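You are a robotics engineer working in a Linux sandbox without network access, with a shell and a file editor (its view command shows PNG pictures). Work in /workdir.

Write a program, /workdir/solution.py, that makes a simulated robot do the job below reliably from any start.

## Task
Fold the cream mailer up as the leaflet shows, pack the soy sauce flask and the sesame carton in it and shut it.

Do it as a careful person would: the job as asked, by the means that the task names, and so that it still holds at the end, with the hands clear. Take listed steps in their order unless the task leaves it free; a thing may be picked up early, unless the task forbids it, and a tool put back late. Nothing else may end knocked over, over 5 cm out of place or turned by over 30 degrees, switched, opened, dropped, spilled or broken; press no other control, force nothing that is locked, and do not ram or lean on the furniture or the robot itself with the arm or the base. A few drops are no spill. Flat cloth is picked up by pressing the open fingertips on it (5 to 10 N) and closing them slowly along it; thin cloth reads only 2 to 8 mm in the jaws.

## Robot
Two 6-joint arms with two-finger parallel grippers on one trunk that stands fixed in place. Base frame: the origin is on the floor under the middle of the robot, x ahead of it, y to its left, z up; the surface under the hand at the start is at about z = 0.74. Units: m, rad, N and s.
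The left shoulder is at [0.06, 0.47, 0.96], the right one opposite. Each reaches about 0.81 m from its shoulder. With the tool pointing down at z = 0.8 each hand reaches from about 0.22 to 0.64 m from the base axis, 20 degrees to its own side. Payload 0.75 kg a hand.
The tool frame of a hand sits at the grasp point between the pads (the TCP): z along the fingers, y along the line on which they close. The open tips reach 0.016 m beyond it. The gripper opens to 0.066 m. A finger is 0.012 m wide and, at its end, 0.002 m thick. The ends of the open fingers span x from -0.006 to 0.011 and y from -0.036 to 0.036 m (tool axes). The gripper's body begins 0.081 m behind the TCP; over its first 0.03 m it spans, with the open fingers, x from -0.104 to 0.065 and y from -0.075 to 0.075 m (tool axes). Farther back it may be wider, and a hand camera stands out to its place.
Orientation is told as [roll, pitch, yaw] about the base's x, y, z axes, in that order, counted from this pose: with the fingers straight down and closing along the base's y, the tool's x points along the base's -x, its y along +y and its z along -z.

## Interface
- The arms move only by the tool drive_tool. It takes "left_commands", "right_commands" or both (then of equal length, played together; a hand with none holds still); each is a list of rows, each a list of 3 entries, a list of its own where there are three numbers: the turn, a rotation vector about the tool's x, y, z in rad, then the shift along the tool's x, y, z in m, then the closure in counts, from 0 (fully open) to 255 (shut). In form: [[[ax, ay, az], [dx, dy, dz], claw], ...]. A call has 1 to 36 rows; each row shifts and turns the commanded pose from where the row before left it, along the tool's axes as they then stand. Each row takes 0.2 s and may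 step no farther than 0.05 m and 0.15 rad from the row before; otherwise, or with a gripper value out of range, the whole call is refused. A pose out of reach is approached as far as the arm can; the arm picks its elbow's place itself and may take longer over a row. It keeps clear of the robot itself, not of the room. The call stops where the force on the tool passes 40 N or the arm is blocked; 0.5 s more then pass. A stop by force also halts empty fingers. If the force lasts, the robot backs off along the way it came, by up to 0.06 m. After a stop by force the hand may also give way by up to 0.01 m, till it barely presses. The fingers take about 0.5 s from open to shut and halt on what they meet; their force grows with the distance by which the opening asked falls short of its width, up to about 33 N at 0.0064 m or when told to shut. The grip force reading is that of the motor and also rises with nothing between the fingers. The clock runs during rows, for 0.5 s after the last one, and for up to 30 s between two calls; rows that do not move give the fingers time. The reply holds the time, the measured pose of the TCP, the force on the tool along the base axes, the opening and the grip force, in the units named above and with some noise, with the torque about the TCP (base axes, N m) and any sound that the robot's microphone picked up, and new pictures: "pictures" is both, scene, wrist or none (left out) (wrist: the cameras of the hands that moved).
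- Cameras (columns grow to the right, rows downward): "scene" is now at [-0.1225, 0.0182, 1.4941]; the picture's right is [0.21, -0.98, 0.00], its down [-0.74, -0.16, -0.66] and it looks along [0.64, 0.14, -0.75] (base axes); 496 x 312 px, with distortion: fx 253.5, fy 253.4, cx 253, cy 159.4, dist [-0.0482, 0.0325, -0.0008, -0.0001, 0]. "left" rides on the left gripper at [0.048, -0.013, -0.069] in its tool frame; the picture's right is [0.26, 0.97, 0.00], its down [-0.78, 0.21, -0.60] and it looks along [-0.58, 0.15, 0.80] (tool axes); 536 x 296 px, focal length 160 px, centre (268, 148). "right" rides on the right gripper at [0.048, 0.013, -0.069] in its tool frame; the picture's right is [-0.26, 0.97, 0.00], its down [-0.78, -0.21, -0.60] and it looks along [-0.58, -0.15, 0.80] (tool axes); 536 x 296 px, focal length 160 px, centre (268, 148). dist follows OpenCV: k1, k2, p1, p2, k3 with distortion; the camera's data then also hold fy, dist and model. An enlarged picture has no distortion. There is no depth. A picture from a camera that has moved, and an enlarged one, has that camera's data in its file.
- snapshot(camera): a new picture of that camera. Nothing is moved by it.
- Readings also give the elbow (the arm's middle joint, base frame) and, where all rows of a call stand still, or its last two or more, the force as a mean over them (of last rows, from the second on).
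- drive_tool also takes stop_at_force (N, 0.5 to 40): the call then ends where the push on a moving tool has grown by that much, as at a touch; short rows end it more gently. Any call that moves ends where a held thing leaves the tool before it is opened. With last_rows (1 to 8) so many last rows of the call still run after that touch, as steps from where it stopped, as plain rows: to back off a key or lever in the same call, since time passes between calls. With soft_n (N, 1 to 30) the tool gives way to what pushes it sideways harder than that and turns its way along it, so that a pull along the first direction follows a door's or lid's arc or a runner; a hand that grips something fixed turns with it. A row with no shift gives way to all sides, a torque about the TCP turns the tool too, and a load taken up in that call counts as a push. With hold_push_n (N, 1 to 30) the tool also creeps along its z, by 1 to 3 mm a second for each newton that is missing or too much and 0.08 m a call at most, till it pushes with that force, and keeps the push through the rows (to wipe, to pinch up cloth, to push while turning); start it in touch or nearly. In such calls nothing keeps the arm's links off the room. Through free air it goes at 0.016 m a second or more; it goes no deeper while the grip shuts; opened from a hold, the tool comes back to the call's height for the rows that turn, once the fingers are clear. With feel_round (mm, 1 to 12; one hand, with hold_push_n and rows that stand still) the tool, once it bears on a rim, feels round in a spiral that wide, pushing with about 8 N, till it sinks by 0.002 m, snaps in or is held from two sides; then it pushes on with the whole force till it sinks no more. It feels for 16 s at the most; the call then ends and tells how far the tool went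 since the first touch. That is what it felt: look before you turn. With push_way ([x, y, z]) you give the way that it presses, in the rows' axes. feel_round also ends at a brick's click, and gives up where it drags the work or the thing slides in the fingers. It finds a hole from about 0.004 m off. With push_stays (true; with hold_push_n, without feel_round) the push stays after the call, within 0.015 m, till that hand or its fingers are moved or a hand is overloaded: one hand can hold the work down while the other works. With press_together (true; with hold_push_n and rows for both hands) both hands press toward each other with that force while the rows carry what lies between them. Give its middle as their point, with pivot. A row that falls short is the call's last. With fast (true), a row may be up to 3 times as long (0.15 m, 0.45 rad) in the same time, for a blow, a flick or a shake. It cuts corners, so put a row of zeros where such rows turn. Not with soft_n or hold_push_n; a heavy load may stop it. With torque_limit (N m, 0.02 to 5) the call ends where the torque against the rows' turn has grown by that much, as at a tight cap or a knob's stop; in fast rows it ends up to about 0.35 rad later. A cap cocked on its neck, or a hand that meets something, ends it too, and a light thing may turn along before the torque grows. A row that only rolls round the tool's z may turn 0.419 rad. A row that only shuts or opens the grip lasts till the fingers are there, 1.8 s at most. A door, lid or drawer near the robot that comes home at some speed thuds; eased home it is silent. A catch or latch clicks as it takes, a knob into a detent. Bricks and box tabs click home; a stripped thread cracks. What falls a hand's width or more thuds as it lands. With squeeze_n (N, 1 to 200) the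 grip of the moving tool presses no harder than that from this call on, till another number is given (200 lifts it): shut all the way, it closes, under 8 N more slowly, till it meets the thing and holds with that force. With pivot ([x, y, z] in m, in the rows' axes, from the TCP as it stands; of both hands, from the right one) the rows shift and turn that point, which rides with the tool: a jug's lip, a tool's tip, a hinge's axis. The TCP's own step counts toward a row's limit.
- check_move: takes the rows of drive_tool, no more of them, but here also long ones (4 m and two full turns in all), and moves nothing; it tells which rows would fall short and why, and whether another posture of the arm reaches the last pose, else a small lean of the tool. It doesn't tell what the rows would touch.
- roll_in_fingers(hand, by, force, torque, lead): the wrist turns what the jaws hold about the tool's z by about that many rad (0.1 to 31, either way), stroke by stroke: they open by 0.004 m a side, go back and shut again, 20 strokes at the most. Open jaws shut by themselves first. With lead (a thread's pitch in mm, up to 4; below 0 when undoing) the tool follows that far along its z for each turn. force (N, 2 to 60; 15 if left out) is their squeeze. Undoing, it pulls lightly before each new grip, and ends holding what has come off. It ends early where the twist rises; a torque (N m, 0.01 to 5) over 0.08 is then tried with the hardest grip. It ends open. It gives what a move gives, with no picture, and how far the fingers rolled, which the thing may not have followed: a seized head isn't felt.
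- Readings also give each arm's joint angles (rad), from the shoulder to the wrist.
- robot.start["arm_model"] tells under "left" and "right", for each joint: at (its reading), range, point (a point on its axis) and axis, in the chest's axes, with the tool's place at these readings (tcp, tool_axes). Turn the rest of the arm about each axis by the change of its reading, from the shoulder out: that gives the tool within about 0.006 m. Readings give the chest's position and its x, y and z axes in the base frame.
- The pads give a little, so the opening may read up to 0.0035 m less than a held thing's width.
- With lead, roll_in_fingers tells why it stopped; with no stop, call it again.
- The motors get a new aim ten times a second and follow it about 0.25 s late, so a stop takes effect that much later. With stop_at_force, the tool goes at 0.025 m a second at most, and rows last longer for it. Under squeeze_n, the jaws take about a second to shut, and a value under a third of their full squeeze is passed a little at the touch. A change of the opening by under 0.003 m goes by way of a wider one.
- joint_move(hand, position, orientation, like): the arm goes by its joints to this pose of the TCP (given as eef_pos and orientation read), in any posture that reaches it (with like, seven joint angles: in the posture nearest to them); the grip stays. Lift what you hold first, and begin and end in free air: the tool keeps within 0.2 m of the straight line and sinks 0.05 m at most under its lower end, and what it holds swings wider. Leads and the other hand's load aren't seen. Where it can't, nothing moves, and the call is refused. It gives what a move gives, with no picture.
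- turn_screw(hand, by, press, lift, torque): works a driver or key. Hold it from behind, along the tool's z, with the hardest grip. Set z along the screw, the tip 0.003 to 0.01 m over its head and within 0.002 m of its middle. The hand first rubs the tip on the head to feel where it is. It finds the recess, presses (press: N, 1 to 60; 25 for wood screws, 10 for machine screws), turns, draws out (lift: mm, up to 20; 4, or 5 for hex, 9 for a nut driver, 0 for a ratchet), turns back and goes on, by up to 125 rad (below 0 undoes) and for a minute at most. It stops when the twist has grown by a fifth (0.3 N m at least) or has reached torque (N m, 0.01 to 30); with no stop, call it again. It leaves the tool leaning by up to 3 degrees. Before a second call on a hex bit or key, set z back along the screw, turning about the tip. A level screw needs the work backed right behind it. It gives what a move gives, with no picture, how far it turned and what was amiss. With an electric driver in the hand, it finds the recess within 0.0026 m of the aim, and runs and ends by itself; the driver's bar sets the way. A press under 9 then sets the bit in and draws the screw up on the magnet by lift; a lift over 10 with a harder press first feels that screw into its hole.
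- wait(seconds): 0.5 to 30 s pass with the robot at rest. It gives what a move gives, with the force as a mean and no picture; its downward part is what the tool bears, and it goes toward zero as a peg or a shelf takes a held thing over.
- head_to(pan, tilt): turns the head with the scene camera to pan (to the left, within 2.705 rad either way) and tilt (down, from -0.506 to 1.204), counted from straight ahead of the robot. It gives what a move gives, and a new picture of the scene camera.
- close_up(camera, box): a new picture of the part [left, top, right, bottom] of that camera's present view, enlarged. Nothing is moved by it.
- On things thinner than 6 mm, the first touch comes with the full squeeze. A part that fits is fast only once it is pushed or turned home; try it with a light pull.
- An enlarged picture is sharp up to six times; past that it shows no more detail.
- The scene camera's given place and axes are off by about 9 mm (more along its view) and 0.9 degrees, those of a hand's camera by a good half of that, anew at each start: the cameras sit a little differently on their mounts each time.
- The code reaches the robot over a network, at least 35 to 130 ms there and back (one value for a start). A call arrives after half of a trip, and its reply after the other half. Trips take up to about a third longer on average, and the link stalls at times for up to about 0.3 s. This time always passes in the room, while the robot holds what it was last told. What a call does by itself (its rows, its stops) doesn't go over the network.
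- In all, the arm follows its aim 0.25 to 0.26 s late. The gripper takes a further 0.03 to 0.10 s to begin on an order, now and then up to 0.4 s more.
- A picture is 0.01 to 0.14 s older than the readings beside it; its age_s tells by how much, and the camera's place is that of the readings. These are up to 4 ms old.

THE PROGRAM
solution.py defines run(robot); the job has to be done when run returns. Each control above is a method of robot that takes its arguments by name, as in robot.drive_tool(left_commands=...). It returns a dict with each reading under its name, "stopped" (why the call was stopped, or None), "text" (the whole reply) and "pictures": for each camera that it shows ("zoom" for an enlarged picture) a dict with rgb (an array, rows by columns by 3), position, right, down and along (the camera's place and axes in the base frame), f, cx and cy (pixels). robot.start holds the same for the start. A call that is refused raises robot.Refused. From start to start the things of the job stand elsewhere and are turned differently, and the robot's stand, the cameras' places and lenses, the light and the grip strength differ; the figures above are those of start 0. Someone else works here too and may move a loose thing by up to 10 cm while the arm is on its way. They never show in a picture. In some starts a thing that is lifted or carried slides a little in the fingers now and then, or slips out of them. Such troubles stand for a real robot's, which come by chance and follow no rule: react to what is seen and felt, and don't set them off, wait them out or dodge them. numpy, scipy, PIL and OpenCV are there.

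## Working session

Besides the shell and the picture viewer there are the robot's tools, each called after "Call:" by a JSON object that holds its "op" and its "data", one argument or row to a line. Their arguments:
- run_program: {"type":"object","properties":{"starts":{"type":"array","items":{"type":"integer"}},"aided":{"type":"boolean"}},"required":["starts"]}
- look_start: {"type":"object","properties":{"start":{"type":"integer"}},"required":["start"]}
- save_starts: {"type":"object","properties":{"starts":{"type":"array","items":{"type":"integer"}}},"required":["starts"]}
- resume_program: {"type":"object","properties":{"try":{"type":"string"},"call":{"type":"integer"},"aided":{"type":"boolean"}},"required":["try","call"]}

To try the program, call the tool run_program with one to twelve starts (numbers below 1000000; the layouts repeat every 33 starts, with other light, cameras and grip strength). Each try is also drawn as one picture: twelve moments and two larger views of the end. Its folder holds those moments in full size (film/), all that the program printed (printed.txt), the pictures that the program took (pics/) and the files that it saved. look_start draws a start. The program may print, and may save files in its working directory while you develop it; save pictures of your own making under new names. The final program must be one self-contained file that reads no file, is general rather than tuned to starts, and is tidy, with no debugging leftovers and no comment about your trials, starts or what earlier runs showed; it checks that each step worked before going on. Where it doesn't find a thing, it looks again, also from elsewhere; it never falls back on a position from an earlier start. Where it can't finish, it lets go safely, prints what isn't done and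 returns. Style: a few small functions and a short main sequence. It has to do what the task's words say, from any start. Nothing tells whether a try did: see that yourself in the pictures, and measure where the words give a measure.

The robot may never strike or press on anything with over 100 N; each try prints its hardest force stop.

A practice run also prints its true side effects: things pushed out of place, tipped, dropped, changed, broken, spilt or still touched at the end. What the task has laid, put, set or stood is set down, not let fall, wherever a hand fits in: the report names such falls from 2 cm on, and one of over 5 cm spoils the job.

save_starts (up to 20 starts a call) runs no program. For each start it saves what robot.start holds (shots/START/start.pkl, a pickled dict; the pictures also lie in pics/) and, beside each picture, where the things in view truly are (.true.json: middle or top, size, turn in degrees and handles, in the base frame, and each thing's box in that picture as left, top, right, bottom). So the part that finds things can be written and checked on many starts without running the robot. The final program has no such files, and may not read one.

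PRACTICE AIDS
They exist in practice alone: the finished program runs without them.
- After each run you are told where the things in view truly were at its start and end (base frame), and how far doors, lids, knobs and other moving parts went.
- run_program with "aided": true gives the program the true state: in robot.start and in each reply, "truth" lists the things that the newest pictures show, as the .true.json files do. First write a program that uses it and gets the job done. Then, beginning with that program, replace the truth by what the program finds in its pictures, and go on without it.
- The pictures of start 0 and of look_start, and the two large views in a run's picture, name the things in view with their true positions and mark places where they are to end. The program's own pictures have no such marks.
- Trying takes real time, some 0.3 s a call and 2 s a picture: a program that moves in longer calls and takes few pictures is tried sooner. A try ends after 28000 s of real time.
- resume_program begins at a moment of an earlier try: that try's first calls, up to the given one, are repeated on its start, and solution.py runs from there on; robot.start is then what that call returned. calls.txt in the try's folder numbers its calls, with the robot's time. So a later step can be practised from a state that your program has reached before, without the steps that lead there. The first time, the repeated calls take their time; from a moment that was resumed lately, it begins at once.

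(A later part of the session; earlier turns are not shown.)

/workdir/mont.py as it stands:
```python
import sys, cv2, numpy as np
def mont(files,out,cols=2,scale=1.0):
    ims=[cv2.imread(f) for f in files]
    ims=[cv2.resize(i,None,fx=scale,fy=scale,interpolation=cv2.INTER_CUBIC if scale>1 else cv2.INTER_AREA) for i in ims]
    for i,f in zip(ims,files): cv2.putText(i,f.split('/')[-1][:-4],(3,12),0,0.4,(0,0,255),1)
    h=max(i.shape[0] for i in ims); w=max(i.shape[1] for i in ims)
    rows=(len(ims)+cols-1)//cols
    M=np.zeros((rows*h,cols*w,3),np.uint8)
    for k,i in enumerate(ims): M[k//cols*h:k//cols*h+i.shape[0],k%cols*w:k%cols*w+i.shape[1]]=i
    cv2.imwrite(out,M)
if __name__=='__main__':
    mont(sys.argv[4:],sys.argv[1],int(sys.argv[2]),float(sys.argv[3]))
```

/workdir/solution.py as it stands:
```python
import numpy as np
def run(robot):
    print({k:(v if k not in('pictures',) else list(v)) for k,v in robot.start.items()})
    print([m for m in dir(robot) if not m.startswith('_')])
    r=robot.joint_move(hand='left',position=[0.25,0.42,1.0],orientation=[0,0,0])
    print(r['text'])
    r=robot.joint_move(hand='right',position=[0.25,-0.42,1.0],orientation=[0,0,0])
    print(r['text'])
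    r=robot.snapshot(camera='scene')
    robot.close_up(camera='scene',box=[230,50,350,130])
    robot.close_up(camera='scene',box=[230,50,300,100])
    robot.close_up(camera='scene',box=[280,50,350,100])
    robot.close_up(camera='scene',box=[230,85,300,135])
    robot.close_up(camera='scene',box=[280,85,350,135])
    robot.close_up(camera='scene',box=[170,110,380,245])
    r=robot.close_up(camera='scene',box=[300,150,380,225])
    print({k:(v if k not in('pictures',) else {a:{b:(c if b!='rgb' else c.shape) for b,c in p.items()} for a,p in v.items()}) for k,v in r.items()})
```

View /tmp/a.png

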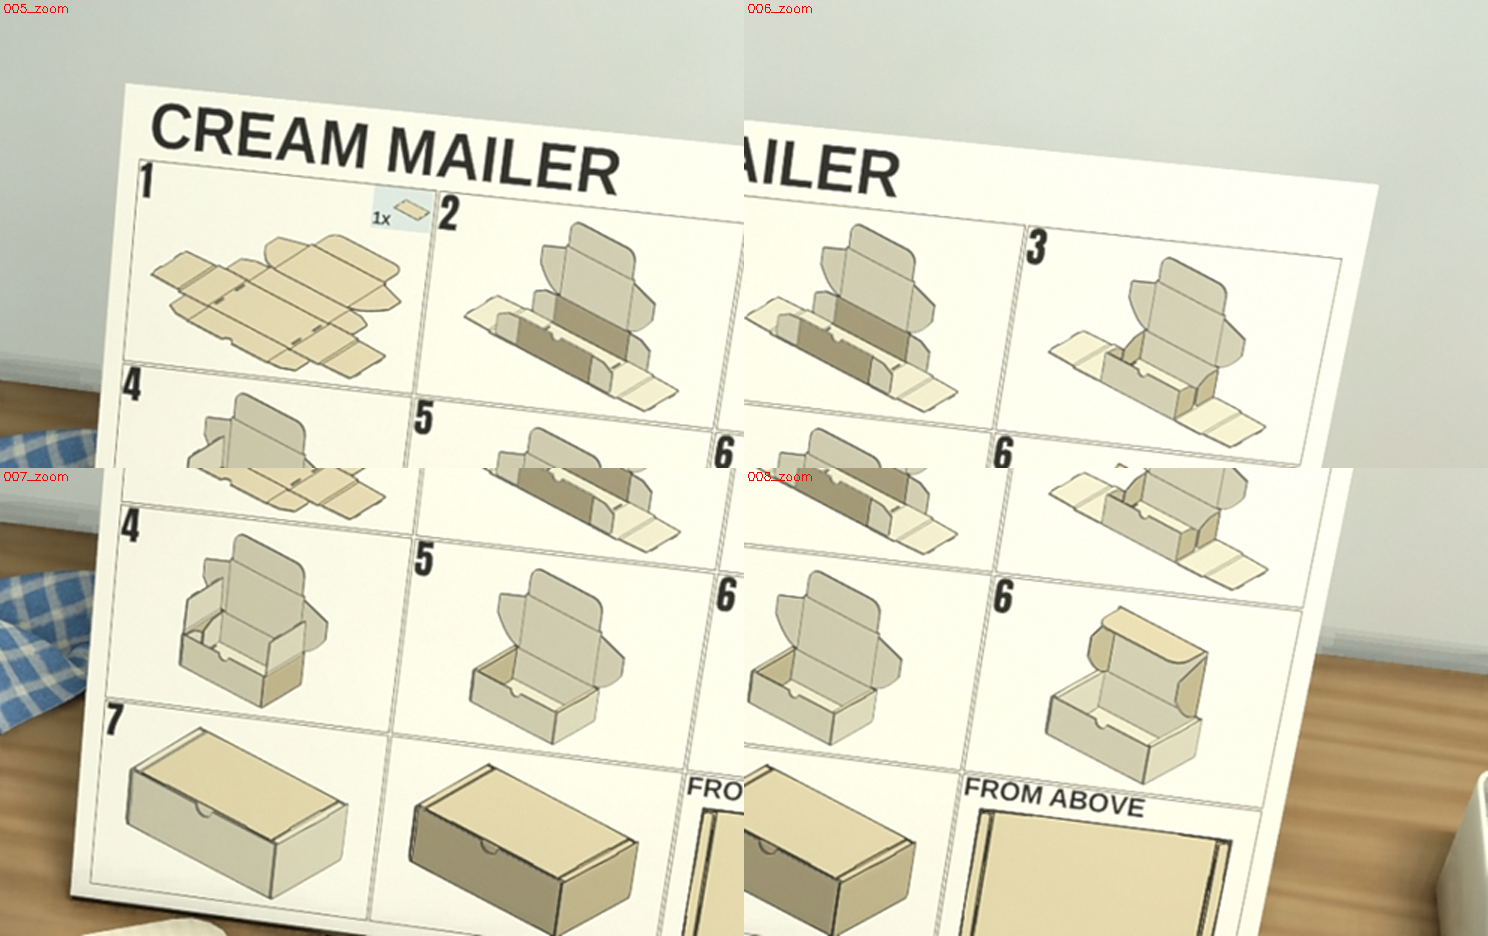

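View /tmp/b.png

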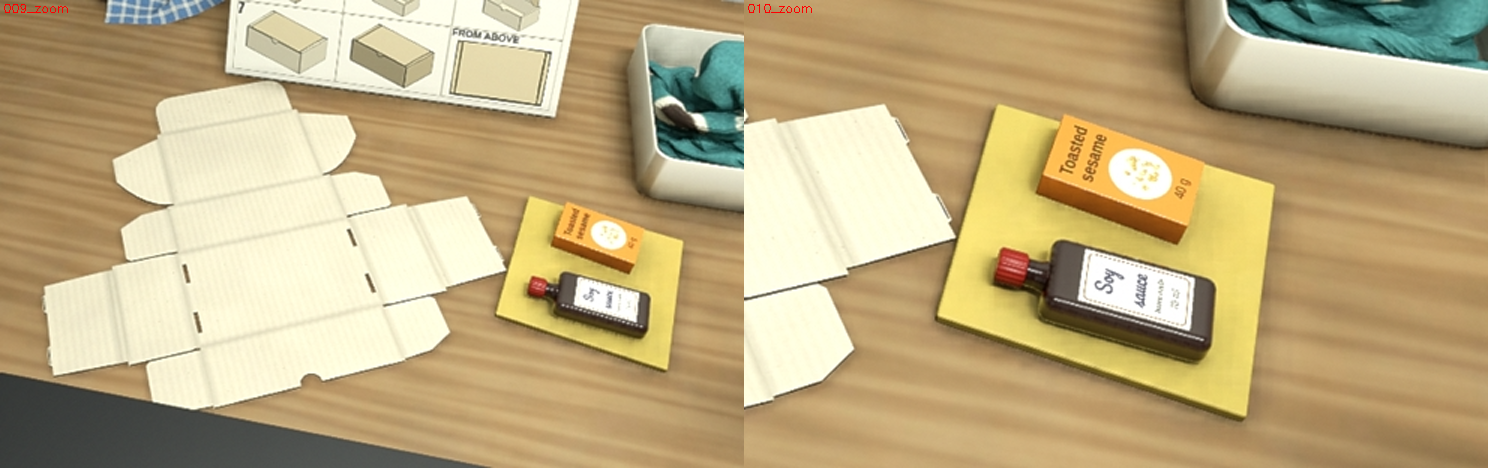

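```bash
cd /workdir; python3 - <<'EOF'
import pickle, json, numpy as np
for s in range(20):
    T={}
    for c in ['scene','left','right']:
        j=json.load(open(f'shots/{s}/pics/000_{c}.true.json'))
        if s==0 and c=='scene': print(str(j)[:600])
        for t in (j if isinstance(j,list) else j.get('things',j)):
            T[t['name']]=t
    print(s,[ (n,T[n]['centre'],T[n]['size'],T[n]['yaw']) for n in T if 'size' in T[n] and 'centre' in T[n]])
st=pickle.load(open('shots/0/start.pkl','rb'))
print(json.dumps(st['arm_model']))
print(st.keys())
EOF
python3 mont.py /tmp/a.png 4 0.8 $(for i in $(seq 0 19); do echo shots/$i/pics/000_scene.png; done)
```

```text
{'time_s': 0.0, 'things': [{'name': 'cream mailer', 'centre': [0.381, 0.134, 0.741], 'size': [0.196, 0.118, 0.003], 'yaw': -63.0, 'tilt': 0, 'foot_top_z': [0.74, 0.743], 'box': [218, 173, 279, 211]}, {'name': 'soy sauce flask', 'centre': [0.408, -0.181, 0.759], 'size': [0.05, 0.119, 0.022], 'yaw': -7.0, 'tilt': 0, 'foot_top_z': [0.748, 0.77], 'box': [321, 188, 357, 209]}, {'name': 'cream mailer inside', 'top': [0.385, 0.136, 0.743], 'size': [0.152, 0.091], 'yaw': -63.0}, {'name': 'sesame carton', 'centre': [0.494, -0.194, 0.758], 'size': [0.052, 0.085, 0.02], 'yaw': -14.0, 'tilt': 0, 'foot_top
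0 [('cream mailer', [0.381, 0.134, 0.741], [0.196, 0.118, 0.003], -63.0), ('soy sauce flask', [0.408, -0.181, 0.759], [0.05, 0.119, 0.022], -7.0), ('sesame carton', [0.494, -0.194, 0.758], [0.052, 0.085, 0.02], -14.0), ('yellow board', [0.449, -0.191, 0.744], [0.17, 0.17, 0.008], -10.0)]
1 [('cream mailer', [0.362, 0.128, 0.741], [0.196, 0.118, 0.003], -91.0), ('soy sauce flask', [0.405, -0.341, 0.759], [0.05, 0.119, 0.022], 124.0), ('sesame carton', [0.357, -0.268, 0.758], [0.052, 0.085, 0.02], 117.0), ('yellow board', [0.384, -0.304, 0.744], [0.17, 0.17, 0.008], 121.0)]
2 [('cream mailer', [0.372, 0.175, 0.741], [0.196, 0.118, 0.003], -62.0), ('soy sauce flask', [0.397, -0.285, 0.759], [0.05, 0.119, 0.022], 99.0), ('sesame carton', [0.385, -0.199, 0.758], [0.052, 0.085, 0.02], 92.0), ('yellow board', [0.394, -0.242, 0.744], [0.17, 0.17, 0.008], 96.0)]
3 [('cream mailer', [0.301, 0.162, 0.741], [0.196, 0.118, 0.003], -101.0), ('soy sauce flask', [0.358, -0.365, 0.759], [0.05, 0.119, 0.022], 99.0), ('sesame carton', [0.346, -0.279, 0.758], [0.052, 0.085, 0.02], 92.0)]
4 [('cream mailer', [0.374, 0.215, 0.741], [0.196, 0.118, 0.003], -72.0), ('soy sauce flask', [0.468, -0.222, 0.759], [0.05, 0.119, 0.022], -159.0), ('sesame carton', [0.387, -0.251, 0.758], [0.052, 0.085, 0.02], -166.0), ('yellow board', [0.427, -0.233, 0.744], [0.17, 0.17, 0.008], -162.0)]
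5 [('cream mailer', [0.373, 0.225, 0.741], [0.196, 0.118, 0.003], -75.0), ('soy sauce flask', [0.447, -0.108, 0.759], [0.05, 0.119, 0.022], -126.0), ('sesame carton', [0.395, -0.178, 0.758], [0.052, 0.085, 0.02], -133.0), ('yellow board', [0.419, -0.14, 0.744], [0.17, 0.17, 0.008], -129.0)]
6 [('cream mailer', [0.353, 0.266, 0.741], [0.196, 0.118, 0.003], -65.0), ('soy sauce flask', [0.357, -0.133, 0.759], [0.05, 0.119, 0.022], -113.0), ('sesame carton', [0.323, -0.212, 0.758], [0.052, 0.085, 0.02], -120.0), ('yellow board', [0.338, -0.17, 0.744], [0.17, 0.17, 0.008], -116.0)]
7 [('cream mailer', [0.321, 0.211, 0.741], [0.196, 0.118, 0.003], -107.0), ('soy sauce flask', [0.392, -0.279, 0.759], [0.05, 0.119, 0.022], -145.0), ('sesame carton', [0.32, -0.327, 0.758], [0.052, 0.085, 0.02], -152.0)]
8 [('cream mailer', [0.331, 0.117, 0.741], [0.196, 0.118, 0.003], -85.0), ('soy sauce flask', [0.384, -0.302, 0.759], [0.05, 0.119, 0.022], -20.0), ('sesame carton', [0.464, -0.334, 0.758], [0.052, 0.085, 0.02], -27.0), ('yellow board', [0.422, -0.321, 0.744], [0.17, 0.17, 0.008], -23.0)]
9 [('cream mailer', [0.471, 0.287, 0.741], [0.196, 0.118, 0.003], -64.0), ('soy sauce flask', [0.619, -0.222, 0.759], [0.05, 0.119, 0.022], -172.0), ('sesame carton', [0.533, -0.233, 0.758], [0.052, 0.085, 0.02], -179.0), ('yellow board', [0.577, -0.224, 0.744], [0.17, 0.17, 0.008], -175.0)]
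10 [('cream mailer', [0.368, 0.177, 0.741], [0.196, 0.118, 0.003], -80.0), ('soy sauce flask', [0.444, -0.21, 0.759], [0.05, 0.119, 0.022], -160.0), ('sesame carton', [0.362, -0.239, 0.758], [0.052, 0.085, 0.02], -167.0)]
11 [('cream mailer', [0.345, 0.142, 0.741], [0.196, 0.118, 0.003], -69.0), ('soy sauce flask', [0.33, -0.306, 0.759], [0.05, 0.119, 0.022], 91.0), ('sesame carton', [0.329, -0.22, 0.758], [0.052, 0.085, 0.02], 84.0), ('yellow board', [0.332, -0.264, 0.744], [0.17, 0.17, 0.008], 88.0)]
12 [('cream mailer', [0.297, 0.103, 0.741], [0.196, 0.118, 0.003], -75.0), ('soy sauce flask', [0.422, -0.269, 0.759], [0.05, 0.119, 0.022], -176.0), ('sesame carton', [0.336, -0.274, 0.758], [0.052, 0.085, 0.02], 177.0), ('yellow board', [0.38, -0.269, 0.744], [0.17, 0.17, 0.008], -179.0)]
13 [('cream mailer', [0.347, 0.24, 0.741], [0.196, 0.118, 0.003], -115.0), ('soy sauce flask', [0.36, -0.224, 0.759], [0.05, 0.119, 0.022], -10.0), ('sesame carton', [0.446, -0.241, 0.758], [0.052, 0.085, 0.02], -17.0), ('yellow board', [0.402, -0.236, 0.744], [0.17, 0.17, 0.008], -13.0)]
14 [('cream mailer', [0.274, 0.127, 0.741], [0.196, 0.118, 0.003], -110.0), ('soy sauce flask', [0.352, -0.257, 0.759], [0.05, 0.119, 0.022], -13.0), ('sesame carton', [0.437, -0.278, 0.758], [0.052, 0.085, 0.02], -20.0)]
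15 [('cream mailer', [0.319, 0.122, 0.741], [0.196, 0.118, 0.003], -62.0), ('soy sauce flask', [0.431, -0.308, 0.759], [0.05, 0.119, 0.022], 77.0), ('sesame carton', [0.452, -0.224, 0.758], [0.052, 0.085, 0.02], 70.0)]
16 [('cream mailer', [0.359, 0.13, 0.741], [0.196, 0.118, 0.003], -71.0), ('soy sauce flask', [0.403, -0.256, 0.759], [0.05, 0.119, 0.022], 170.0), ('sesame carton', [0.317, -0.24, 0.758], [0.052, 0.085, 0.02], 163.0)]
17 [('cream mailer', [0.361, 0.155, 0.741], [0.196, 0.118, 0.003], -63.0), ('soy sauce flask', [0.342, -0.347, 0.759], [0.05, 0.119, 0.022], 82.0), ('sesame carton', [0.356, -0.261, 0.758], [0.052, 0.085, 0.02], 75.0), ('yellow board', [0.352, -0.305, 0.744], [0.17, 0.17, 0.008], 79.0)]
18 [('cream mailer', [0.337, 0.267, 0.741], [0.196, 0.118, 0.003], -102.0), ('soy sauce flask', [0.431, -0.107, 0.759], [0.05, 0.119, 0.022], 165.0), ('sesame carton', [0.347, -0.084, 0.758], [0.052, 0.085, 0.02], 158.0), ('yellow board', [0.39, -0.093, 0.744], [0.17, 0.17, 0.008], 162.0)]
19 [('cream mailer', [0.28, 0.176, 0.741], [0.196, 0.118, 0.003], -103.0), ('soy sauce flask', [0.383, -0.254, 0.759], [0.05, 0.119, 0.022], 119.0), ('sesame carton', [0.342, -0.177, 0.758], [0.052, 0.085, 0.02], 112.0), ('yellow board', [0.366, -0.214, 0.744], [0.17, 0.17, 0.008], 116.0)]
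{"left": {"at": [0.91228, 0.32184, 0.0, 1.37706, 0.00244, 1.4584, 0.90809], "range": [[-3.05433, 3.05433], [-1.81514, 1.22173], [0.0, 0.0], [0.03491, 3.10669], [-3.05433, 3.05433], [-1.8326, 2.19911], [-3.05433, 3.05433]], "point": [[0.06, 0.47, -0.048], [0.06, 0.47, 0.0], [0.06, 0.47, 0.0], [0.1527, 0.3503, 0.2657], [0.274, 0.1934, 0.2402], [0.3347, 0.1149, 0.2274], [0.3335, 0.1161, 0.1227]], "axis": [[0.0, 0.0, -1.0], [0.7909, 0.612, 0.0], [0.0, 0.0, 0.0], [0.7909, 0.612, 0.0], [-0.6069, 0.7844, 0.1278], [0.7907, 0.6122, -0.0025], [0.0116, -0.0109, 0.9999]], "slides": [false, false, false, false, false, false, false], "tcp": [0.3325, 0.1171, 0.0277], "tool_axes": [[-0.9999, 0.003, 0.0108], [0.0031, 0.9999, 0.0109], [-0.0108, 0.0109, -0.9999]]}, "right": {"at": [0.8971, 0.2323, 0.0, 1.36171, 0.0014, 1.56329, 0.89151], "range": [[-3.05433, 3.05433], [-1.81514, 1.22173], [0.0, 0.0], [0.03491, 3.10669], [-3.05433, 3.05433], [-1.8326, 2.19911], [-3.05433, 3.05433]], "point": [[0.06, -0.47, -0.0481], [0.06, -0.47, 0.0], [0.06, -0.47, 0.0], [0.1393, -0.3707, 0.2782], [0.264, -0.2145, 0.2736], [0.3264, -0.1363, 0.2713], [0.3253, -0.1376, 0.1665]], "axis": [[0.0, 0.0, 1.0], [-0.7815, 0.6239, 0.0], [0.0, 0.0, 0.0], [-0.7815, 0.6239, 0.0], [0.6238, 0.7813, -0.0232], [-0.7814, 0.624, 0.0013], [-0.0109, -0.0115, -0.9999]], "slides": [false, false, false, false, false, false, false], "tcp": [0.3243, -0.1386, 0.0715], "tool_axes": [[-0.9999, -0.0046, 0.0102], [-0.0047, 0.9999, -0.0114], [-0.0101, -0.0115, -0.9999]]}}
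dict_keys(['stopped', 'text', 't', 'left_eef_pos', 'left_orientation', 'left_ft_force', 'left_torque', 'left_grip_width', 'left_gripper_force', 'left_joint angles', 'left_elbow', 'right_eef_pos', 'right_orientation', 'right_ft_force', 'right_torque', 'right_grip_width', 'right_gripper_force', 'right_joint angles', 'right_elbow', 'chest position', 'chest axes', 'head pan, tilt', 'pictures', 'arm_model'])
```

View /tmp/a.png

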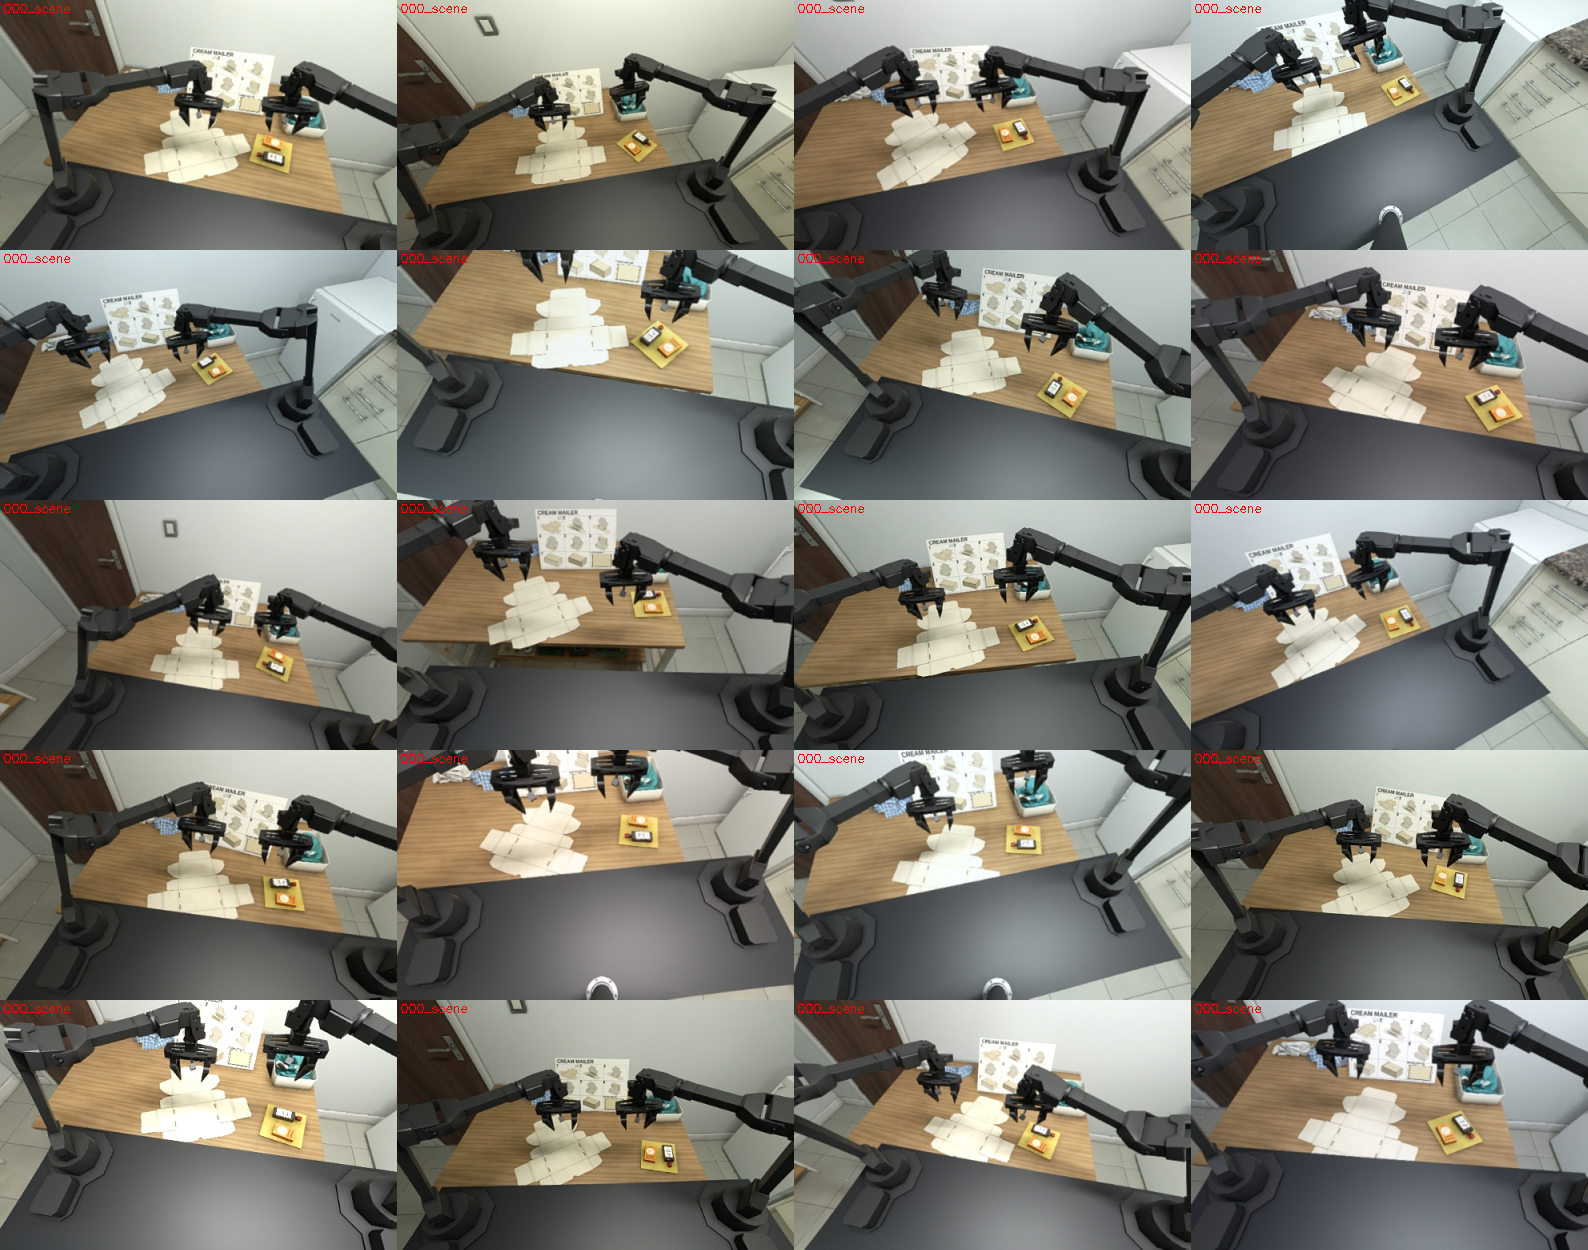

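```bash
cd /workdir; pip list 2>/dev/null | head -40; which gcc g++ cc; mkdir -p dev; cat > dev/base.py <<'EOF'
import time
import numpy as np
import cv2
from scipy.spatial.transform import Rotation as Rot
from scipy.optimize import least_squares

DOWN = np.diag([-1.0, 1.0, -1.0])
def rpy2R(o): return Rot.from_euler('xyz', o).as_matrix() @ DOWN
def R2rpy(R): return Rot.from_matrix(R @ DOWN).as_euler('xyz')
def unit(v):
    v = np.asarray(v, float); return v / np.linalg.norm(v)
def frame(z, y):
    z = unit(z); y = np.asarray(y, float); y = unit(y - z * (y @ z))
    return np.column_stack([np.cross(y, z), y, z])
def pose(r, h): return np.array(r[h + '_eef_pos']), rpy2R(r[h + '_orientation'])
def rows_between(p0, R0, p1, R1, grip, step=0.03, turn=0.12):
    rv = Rot.from_matrix(R0.T @ R1).as_rotvec()
    n = max(1, int(np.ceil(max(np.linalg.norm(p1 - p0) / step, np.linalg.norm(rv) / turn))))
    out = []
    R = R0
    for i in range(n):
        out.append([list(map(float, rv / n)), list(map(float, R.T @ (p1 - p0) / n)), grip])
        R = R @ Rot.from_rotvec(rv / n).as_matrix()
    return out
def proj(c, P):
    d = np.asarray(P, float) - c['position']
    x, y, z = d @ c['right'], d @ c['down'], d @ c['along']
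    x, y = x / z, y / z
    if c.get('dist') is not None:
        k1, k2, p1, p2, k3 = c['dist']; r2 = x * x + y * y
        g = 1 + k1 * r2 + k2 * r2 ** 2 + k3 * r2 ** 3
        x, y = x * g + 2 * p1 * x * y + p2 * (r2 + 2 * x * x), y * g + p1 * (r2 + 2 * y * y) + 2 * p2 * x * y
    return np.stack([c['f'] * x + c['cx'], c.get('fy', c['f']) * y + c['cy']], -1)
def zoom_at(robot, cam, name, P, w):
    u, v = proj(cam, P); H, W = cam['rgb'].shape[:2]; h = w * H / W
    l = min(max(u - w / 2, 0), W - w); t = min(max(v - h / 2, 0), H - h)
    return robot.close_up(camera=name, box=[int(l), int(t), int(l + w), int(t + h)])
EOF
cat > dev/e1.py <<'EOF'
def run(robot):
    np.set_printoptions(precision=4, suppress=True)
    cam=robot.start['pictures']['scene']
    robot.joint_move(hand='right',position=[0.25,-0.42,1.0],orientation=[0,0,0])
    P=np.array([0.30,0.10,1.0])
    # view direction about (0.64,0.14,-0.75)
    for R in [frame([0,-1,0],[0.75,0,0.64]), frame([0,-1,0],[-0.64,0,0.75]), frame([0,-1,0],[0.64,0,-0.75])]:
        try:
            r=robot.joint_move(hand='left',position=list(P),orientation=list(R2rpy(R)))
        except robot.Refused as e:
            print('refused',e); continue
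        print(r['left_eef_pos'],r['left_orientation'],R2rpy(R),r['left_joint angles'])
        zoom_at(robot,cam,'scene',P-R[:,2]*0.09,150)
        zoom_at(robot,cam,'scene',P-R[:,2]*0.03,60)
        r=robot.drive_tool(left_commands=[[[0,0,0],[0,0,0],255]],pictures='wrist')
        print(r['left_eef_pos'],r['left_orientation'],r['left_grip_width'])
        zoom_at(robot,cam,'scene',P-R[:,2]*0.03,60)
        r=robot.drive_tool(left_commands=[[[0,0,0],[0,0,0],0]],pictures='wrist')
        print(r['left_eef_pos'],r['left_orientation'],r['left_grip_width'])
    R=frame([0,0,-1],[0,1,0])
    r=robot.joint_move(hand='left',position=[0.35,0.2,0.95],orientation=[0,0,0])
    print(r['left_eef_pos'],r['left_orientation'])
    for k in range(3):
        r=robot.drive_tool(left_commands=[[[0,0,0],[0,0,0],0]])
        print('still',r['t'],r['left_eef_pos'],r['left_orientation'])
    for k in range(6):
        r=robot.drive_tool(left_commands=[[[0,0,0],[0.002,0,0],0]])
        print('2mm',r['t'],r['left_eef_pos'],r['left_orientation'],r['left_ft_force'])
    for k in range(6):
        r=robot.drive_tool(left_commands=[[[0,0,0],[0,0,-0.002],0]])
        print('2mm up',r['t'],r['left_eef_pos'],r['left_orientation'],r['left_ft_force'])
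    for k in range(6):
        r=robot.drive_tool(left_commands=[[[0,0,0],[0,0,0.002],0]])
        print('2mm down',r['t'],r['left_eef_pos'],r['left_orientation'],r['left_ft_force'])
    r=robot.drive_tool(left_commands=[[[0,0,0.15],[0.05,0,0],0]]*2)
    print('order',r['t'],r['left_eef_pos'],r['left_orientation'],r['left_ft_force'])
    print(robot.check_move(left_commands=[[[0,0,0.15],[-0.7,0,0],0]]))
EOF
cat dev/base.py dev/e1.py > solution.py
```

```text
which: no gcc in (/usr/local/sbin:/usr/local/bin:/usr/sbin:/usr/bin:/sbin:/bin)
which: no g++ in (/usr/local/sbin:/usr/local/bin:/usr/sbin:/usr/bin:/sbin:/bin)
which: no cc in (/usr/local/sbin:/usr/local/bin:/usr/sbin:/usr/bin:/sbin:/bin)
```

Call:
{"op": "run_program", "data": {
  "starts": [0]
}}

```text
start 0: the program ran to its end; ended at 39 s after 43 calls; force stops 0; side effects: none; picture: runs/003_start0/film.png
truly, at the start (base frame, m): cream mailer middle [0.381, 0.134, 0.741], turned -63.0 degrees; soy sauce flask middle [0.408, -0.181, 0.759], turned -7.0 degrees; cream mailer inside top [0.385, 0.136, 0.743], turned -63.0 degrees; sesame carton middle [0.494, -0.194, 0.758], turned -14.0 degrees; cream mailer front wall middle [0.299, 0.092, 0.741], turned to 0.0 degrees (shut 90.0, open 0.0); cream mailer left front ear middle [0.245, 0.201, 0.741], turned to -0.0 degrees (shut 90.0, open 0.0); cream mailer left outer wall middle [0.322, 0.252, 0.741], turned to -0.0 degrees (shut 90.0, open 0.0); cream mailer right front ear middle [0.355, -0.015, 0.741], turned to -0.0 degrees (shut 90.0, open 0.0); cream mailer back wall middle [0.464, 0.176, 0.741], turned to -0.0 degrees (shut 90.0, open 0.0); cream mailer right outer wall middle [0.441, 0.016, 0.741], turned to -0.0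 degrees (shut 90.0, open 0.0); cream mailer left wall top middle [0.305, 0.285, 0.741], turned to 0.0 degrees (shut 90.0, open 0.0); cream mailer left back ear middle [0.408, 0.284, 0.741], turned to 0.0 degrees (shut 90.0, open 0.0); cream mailer right wall top middle [0.458, -0.016, 0.741], turned to 0.0 degrees (shut 90.0, open 0.0); yellow board middle [0.449, -0.191, 0.744], turned -10.0 degrees; cream mailer right back ear middle [0.517, 0.067, 0.741], turned to 0.0 degrees (shut 90.0, open 0.0); cream mailer left inner wall middle [0.288, 0.317, 0.741], turned to 0.0 degrees (shut 90.0, open 0.0)
truly, at the end (base frame, m): cream mailer middle [0.381, 0.134, 0.741], turned -63.0 degrees; soy sauce flask middle [0.408, -0.181, 0.759], turned -7.0 degrees; cream mailer inside top [0.385, 0.136, 0.743], turned -63.0 degrees; sesame carton middle [0.494, -0.194, 0.758], turned -14.0 degrees; cream mailer left front ear middle [0.245, 0.201, 0.741], turned to -0.0 degrees (shut 90.0, open 0.0); cream mailer left outer wall middle [0.322, 0.252, 0.741], turned to -0.0 degrees (shut 90.0, open 0.0); cream mailer left wall top middle [0.305, 0.285, 0.741], turned to 0.0 degrees (shut 90.0, open 0.0); cream mailer left inner wall middle [0.288, 0.317, 0.741], turned to 0.0 degrees (shut 90.0, open 0.0); cream mailer front wall middle [0.299, 0.092, 0.741], turned to 0.0 degrees (shut 90.0, open 0.0); cream mailer left back ear middle [0.408, 0.284, 0.741], turned to 0.0 degrees (shut 90.0, open 0.0); cream mailer back wall middle [0.464, 0.176, 0.741], turned to -0.0 degrees (shut 90.0, open 0.0); cream mailer right front ear middle [0.355, -0.015, 0.741], turned to -0.0 degrees (shut 90.0, open 0.0); cream mailer left lid wing middle [0.495, 0.317, 0.741], turned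 to 0.0 degrees (shut 90.0, open 0.0); cream mailer right outer wall middle [0.441, 0.016, 0.741], turned to -0.0 degrees (shut 90.0, open 0.0); cream mailer lid middle [0.545, 0.217, 0.741], turned to -0.0 degrees (shut 90.0, open 0.0); cream mailer right back ear middle [0.517, 0.067, 0.741], turned to 0.0 degrees (shut 90.0, open 0.0)
truly, parts that move: cream mailer front wall turns from 90 (shut) to 0 (open) degrees: 0 at the start, 0 to 0 on the way, 0 at the end; cream mailer left front ear turns from 90 (shut) to 0 (open) degrees: -0 at the start, -0 to -0 on the way, -0 at the end; cream mailer left outer wall turns from 90 (shut) to 0 (open) degrees: -0 at the start, -0 to -0 on the way, -0 at the end; cream mailer right front ear turns from 90 (shut) to 0 (open) degrees: -0 at the start, -0 to -0 on the way, -0 at the end; cream mailer back wall turns from 90 (shut) to 0 (open) degrees: -0 at the start, -0 to -0 on the way, -0 at the end; cream mailer right outer wall turns from 90 (shut) to 0 (open) degrees: -0 at the start, -0 to -0 on the way, -0 at the end; cream mailer left wall top turns from 90 (shut) to 0 (open) degrees: 0 at the start, 0 to 0 on the way, 0 at the end; cream mailer left back ear turns from 90 (shut) to 0 (open) degrees: 0 at the start, 0 to 0 on the way, 0 at the end
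0.9895] [1.541, -0.881, -3.119] 0.0661
[0.2991, 0.0992, 0.9903] [1.548, 0.683, 3.126] [1.5708 0.7064 3.1416] [0.62, 0.218, 0.0, 2.316, -1.051, -1.22, -1.735]
[0.2985, 0.0994, 0.9905] [1.55, 0.69, 3.123] 0.0002
[0.2995, 0.0992, 0.9899] [1.545, 0.691, 3.126] 0.0658
[0.2988, 0.0996, 0.9898] [-1.545, -0.693, -0.019] [-1.5708 -0.7064  0.    ] [0.62, 0.218, 0.0, 2.316, -1.056, -1.216, 1.398]
[0.299, 0.0996, 0.9901] [-1.546, -0.688, -0.017] 0.0001
[0.2984, 0.0996, 0.9902] [-1.548, -0.684, -0.019] 0.0661
[0.3483, 0.2033, 0.9425] [0.014, 0.012, 0.0]
still 22.6 [0.348, 0.2031, 0.9429] [0.014, 0.014, 0.002]
still 23.4 [0.348, 0.203, 0.943] [0.012, 0.014, 0.002]
still 24.2 [0.3481, 0.2029, 0.9431] [0.012, 0.014, 0.002]
2mm 25.0 [0.3478, 0.2025, 0.9433] [0.012, 0.014, 0.0] [0.9, -1.4, 0.0]
2mm 25.7 [0.3467, 0.2011, 0.9434] [0.012, 0.014, 0.0] [2.6, -3.0, 2.1]
2mm 26.5 [0.3442, 0.2017, 0.9411] [0.017, 0.017, 0.0] [3.7, -3.7, 0.9]
2mm 27.3 [0.3425, 0.2011, 0.9403] [0.02, 0.019, 0.0] [4.8, -4.2, -0.2]
2mm 28.1 [0.3407, 0.2015, 0.9389] [0.021, 0.023, -0.001] [5.4, -4.6, -0.4]
2mm 28.8 [0.3384, 0.202, 0.9395] [0.021, 0.023, -0.001] [5.4, -4.6, 0.0]
2mm up 29.6 [0.3384, 0.202, 0.9401] [0.021, 0.021, -0.002] [4.3, -4.3, -1.1]
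2mm up 30.4 [0.3375, 0.2028, 0.9401] [0.025, 0.026, -0.001] [1.9, -1.1, -3.3]
2mm up 31.1 [0.3367, 0.2032, 0.9403] [0.026, 0.028, -0.002] [0.1, -1.7, -5.0]
2mm up 31.9 [0.3361, 0.2038, 0.9425] [0.026, 0.028, -0.002] [1.2, -0.8, -3.9]
2mm up 32.7 [0.3367, 0.2031, 0.9449] [0.026, 0.028, -0.002] [0.4, -0.8, -3.8]
2mm up 33.5 [0.3365, 0.2036, 0.947] [0.026, 0.028, -0.002] [0.3, -0.8, -4.2]
2mm down 34.2 [0.3366, 0.2034, 0.9473] [0.026, 0.028, 0.0] [-1.0, 0.2, -2.3]
2mm down 35.0 [0.3371, 0.2026, 0.9474] [0.023, 0.025, 0.0] [3.3, -3.5, -0.6]
2mm down 35.9 [0.3383, 0.2013, 0.9474] [0.018, 0.019, -0.002] [3.7, -4.4, 1.1]
2mm down 36.6 [0.3381, 0.2017, 0.9468] [0.016, 0.017, -0.001] [3.8, -3.9, 1.2]
2mm down 37.4 [0.3379, 0.2017, 0.9451] [0.014, 0.016, -0.001] [3.1, -3.9, 0.7]
2mm down 38.2 [0.3383, 0.2013, 0.9442] [0.012, 0.014, -0.002] [3.5, -3.4, 2.0]
order 39.2 [0.2397, 0.2078, 0.944] [0.014, 0.021, -0.293] [3.4, -4.7, 0.1]
{'stopped': None, 'text': 'left hand would fall short: row 1 (row 1: the arm is stretched; short by 0.41 m and 0.087 rad; no clear posture reaches the last pose from here)', 'left hand would fall short': 'row 1 (row 1: the arm is stretched; short by 0.41 m and 0.087 rad; no clear posture reaches the last pose from here)', 'pictures': {}}
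```

```bash
cd /workdir; P=runs/003_start0/pics; ls $P | grep png | head -30 | tr '\n' ' '; python3 mont.py /tmp/a.png 3 1 $(ls $P/*zoom.png | head -9);  python3 mont.py /tmp/b.png 2 1.4 $(ls $P/*left.png | sed -n 2,3p)
```

```text
000_left.png 000_right.png 000_scene.png 004_zoom.png 005_zoom.png 006_left.png 007_zoom.png 008_left.png 010_zoom.png 011_zoom.png 012_left.png 014_zoom.png 015_left.png 017_zoom.png 018_zoom.png 019_left.png 021_zoom.png 022_left.png 
```

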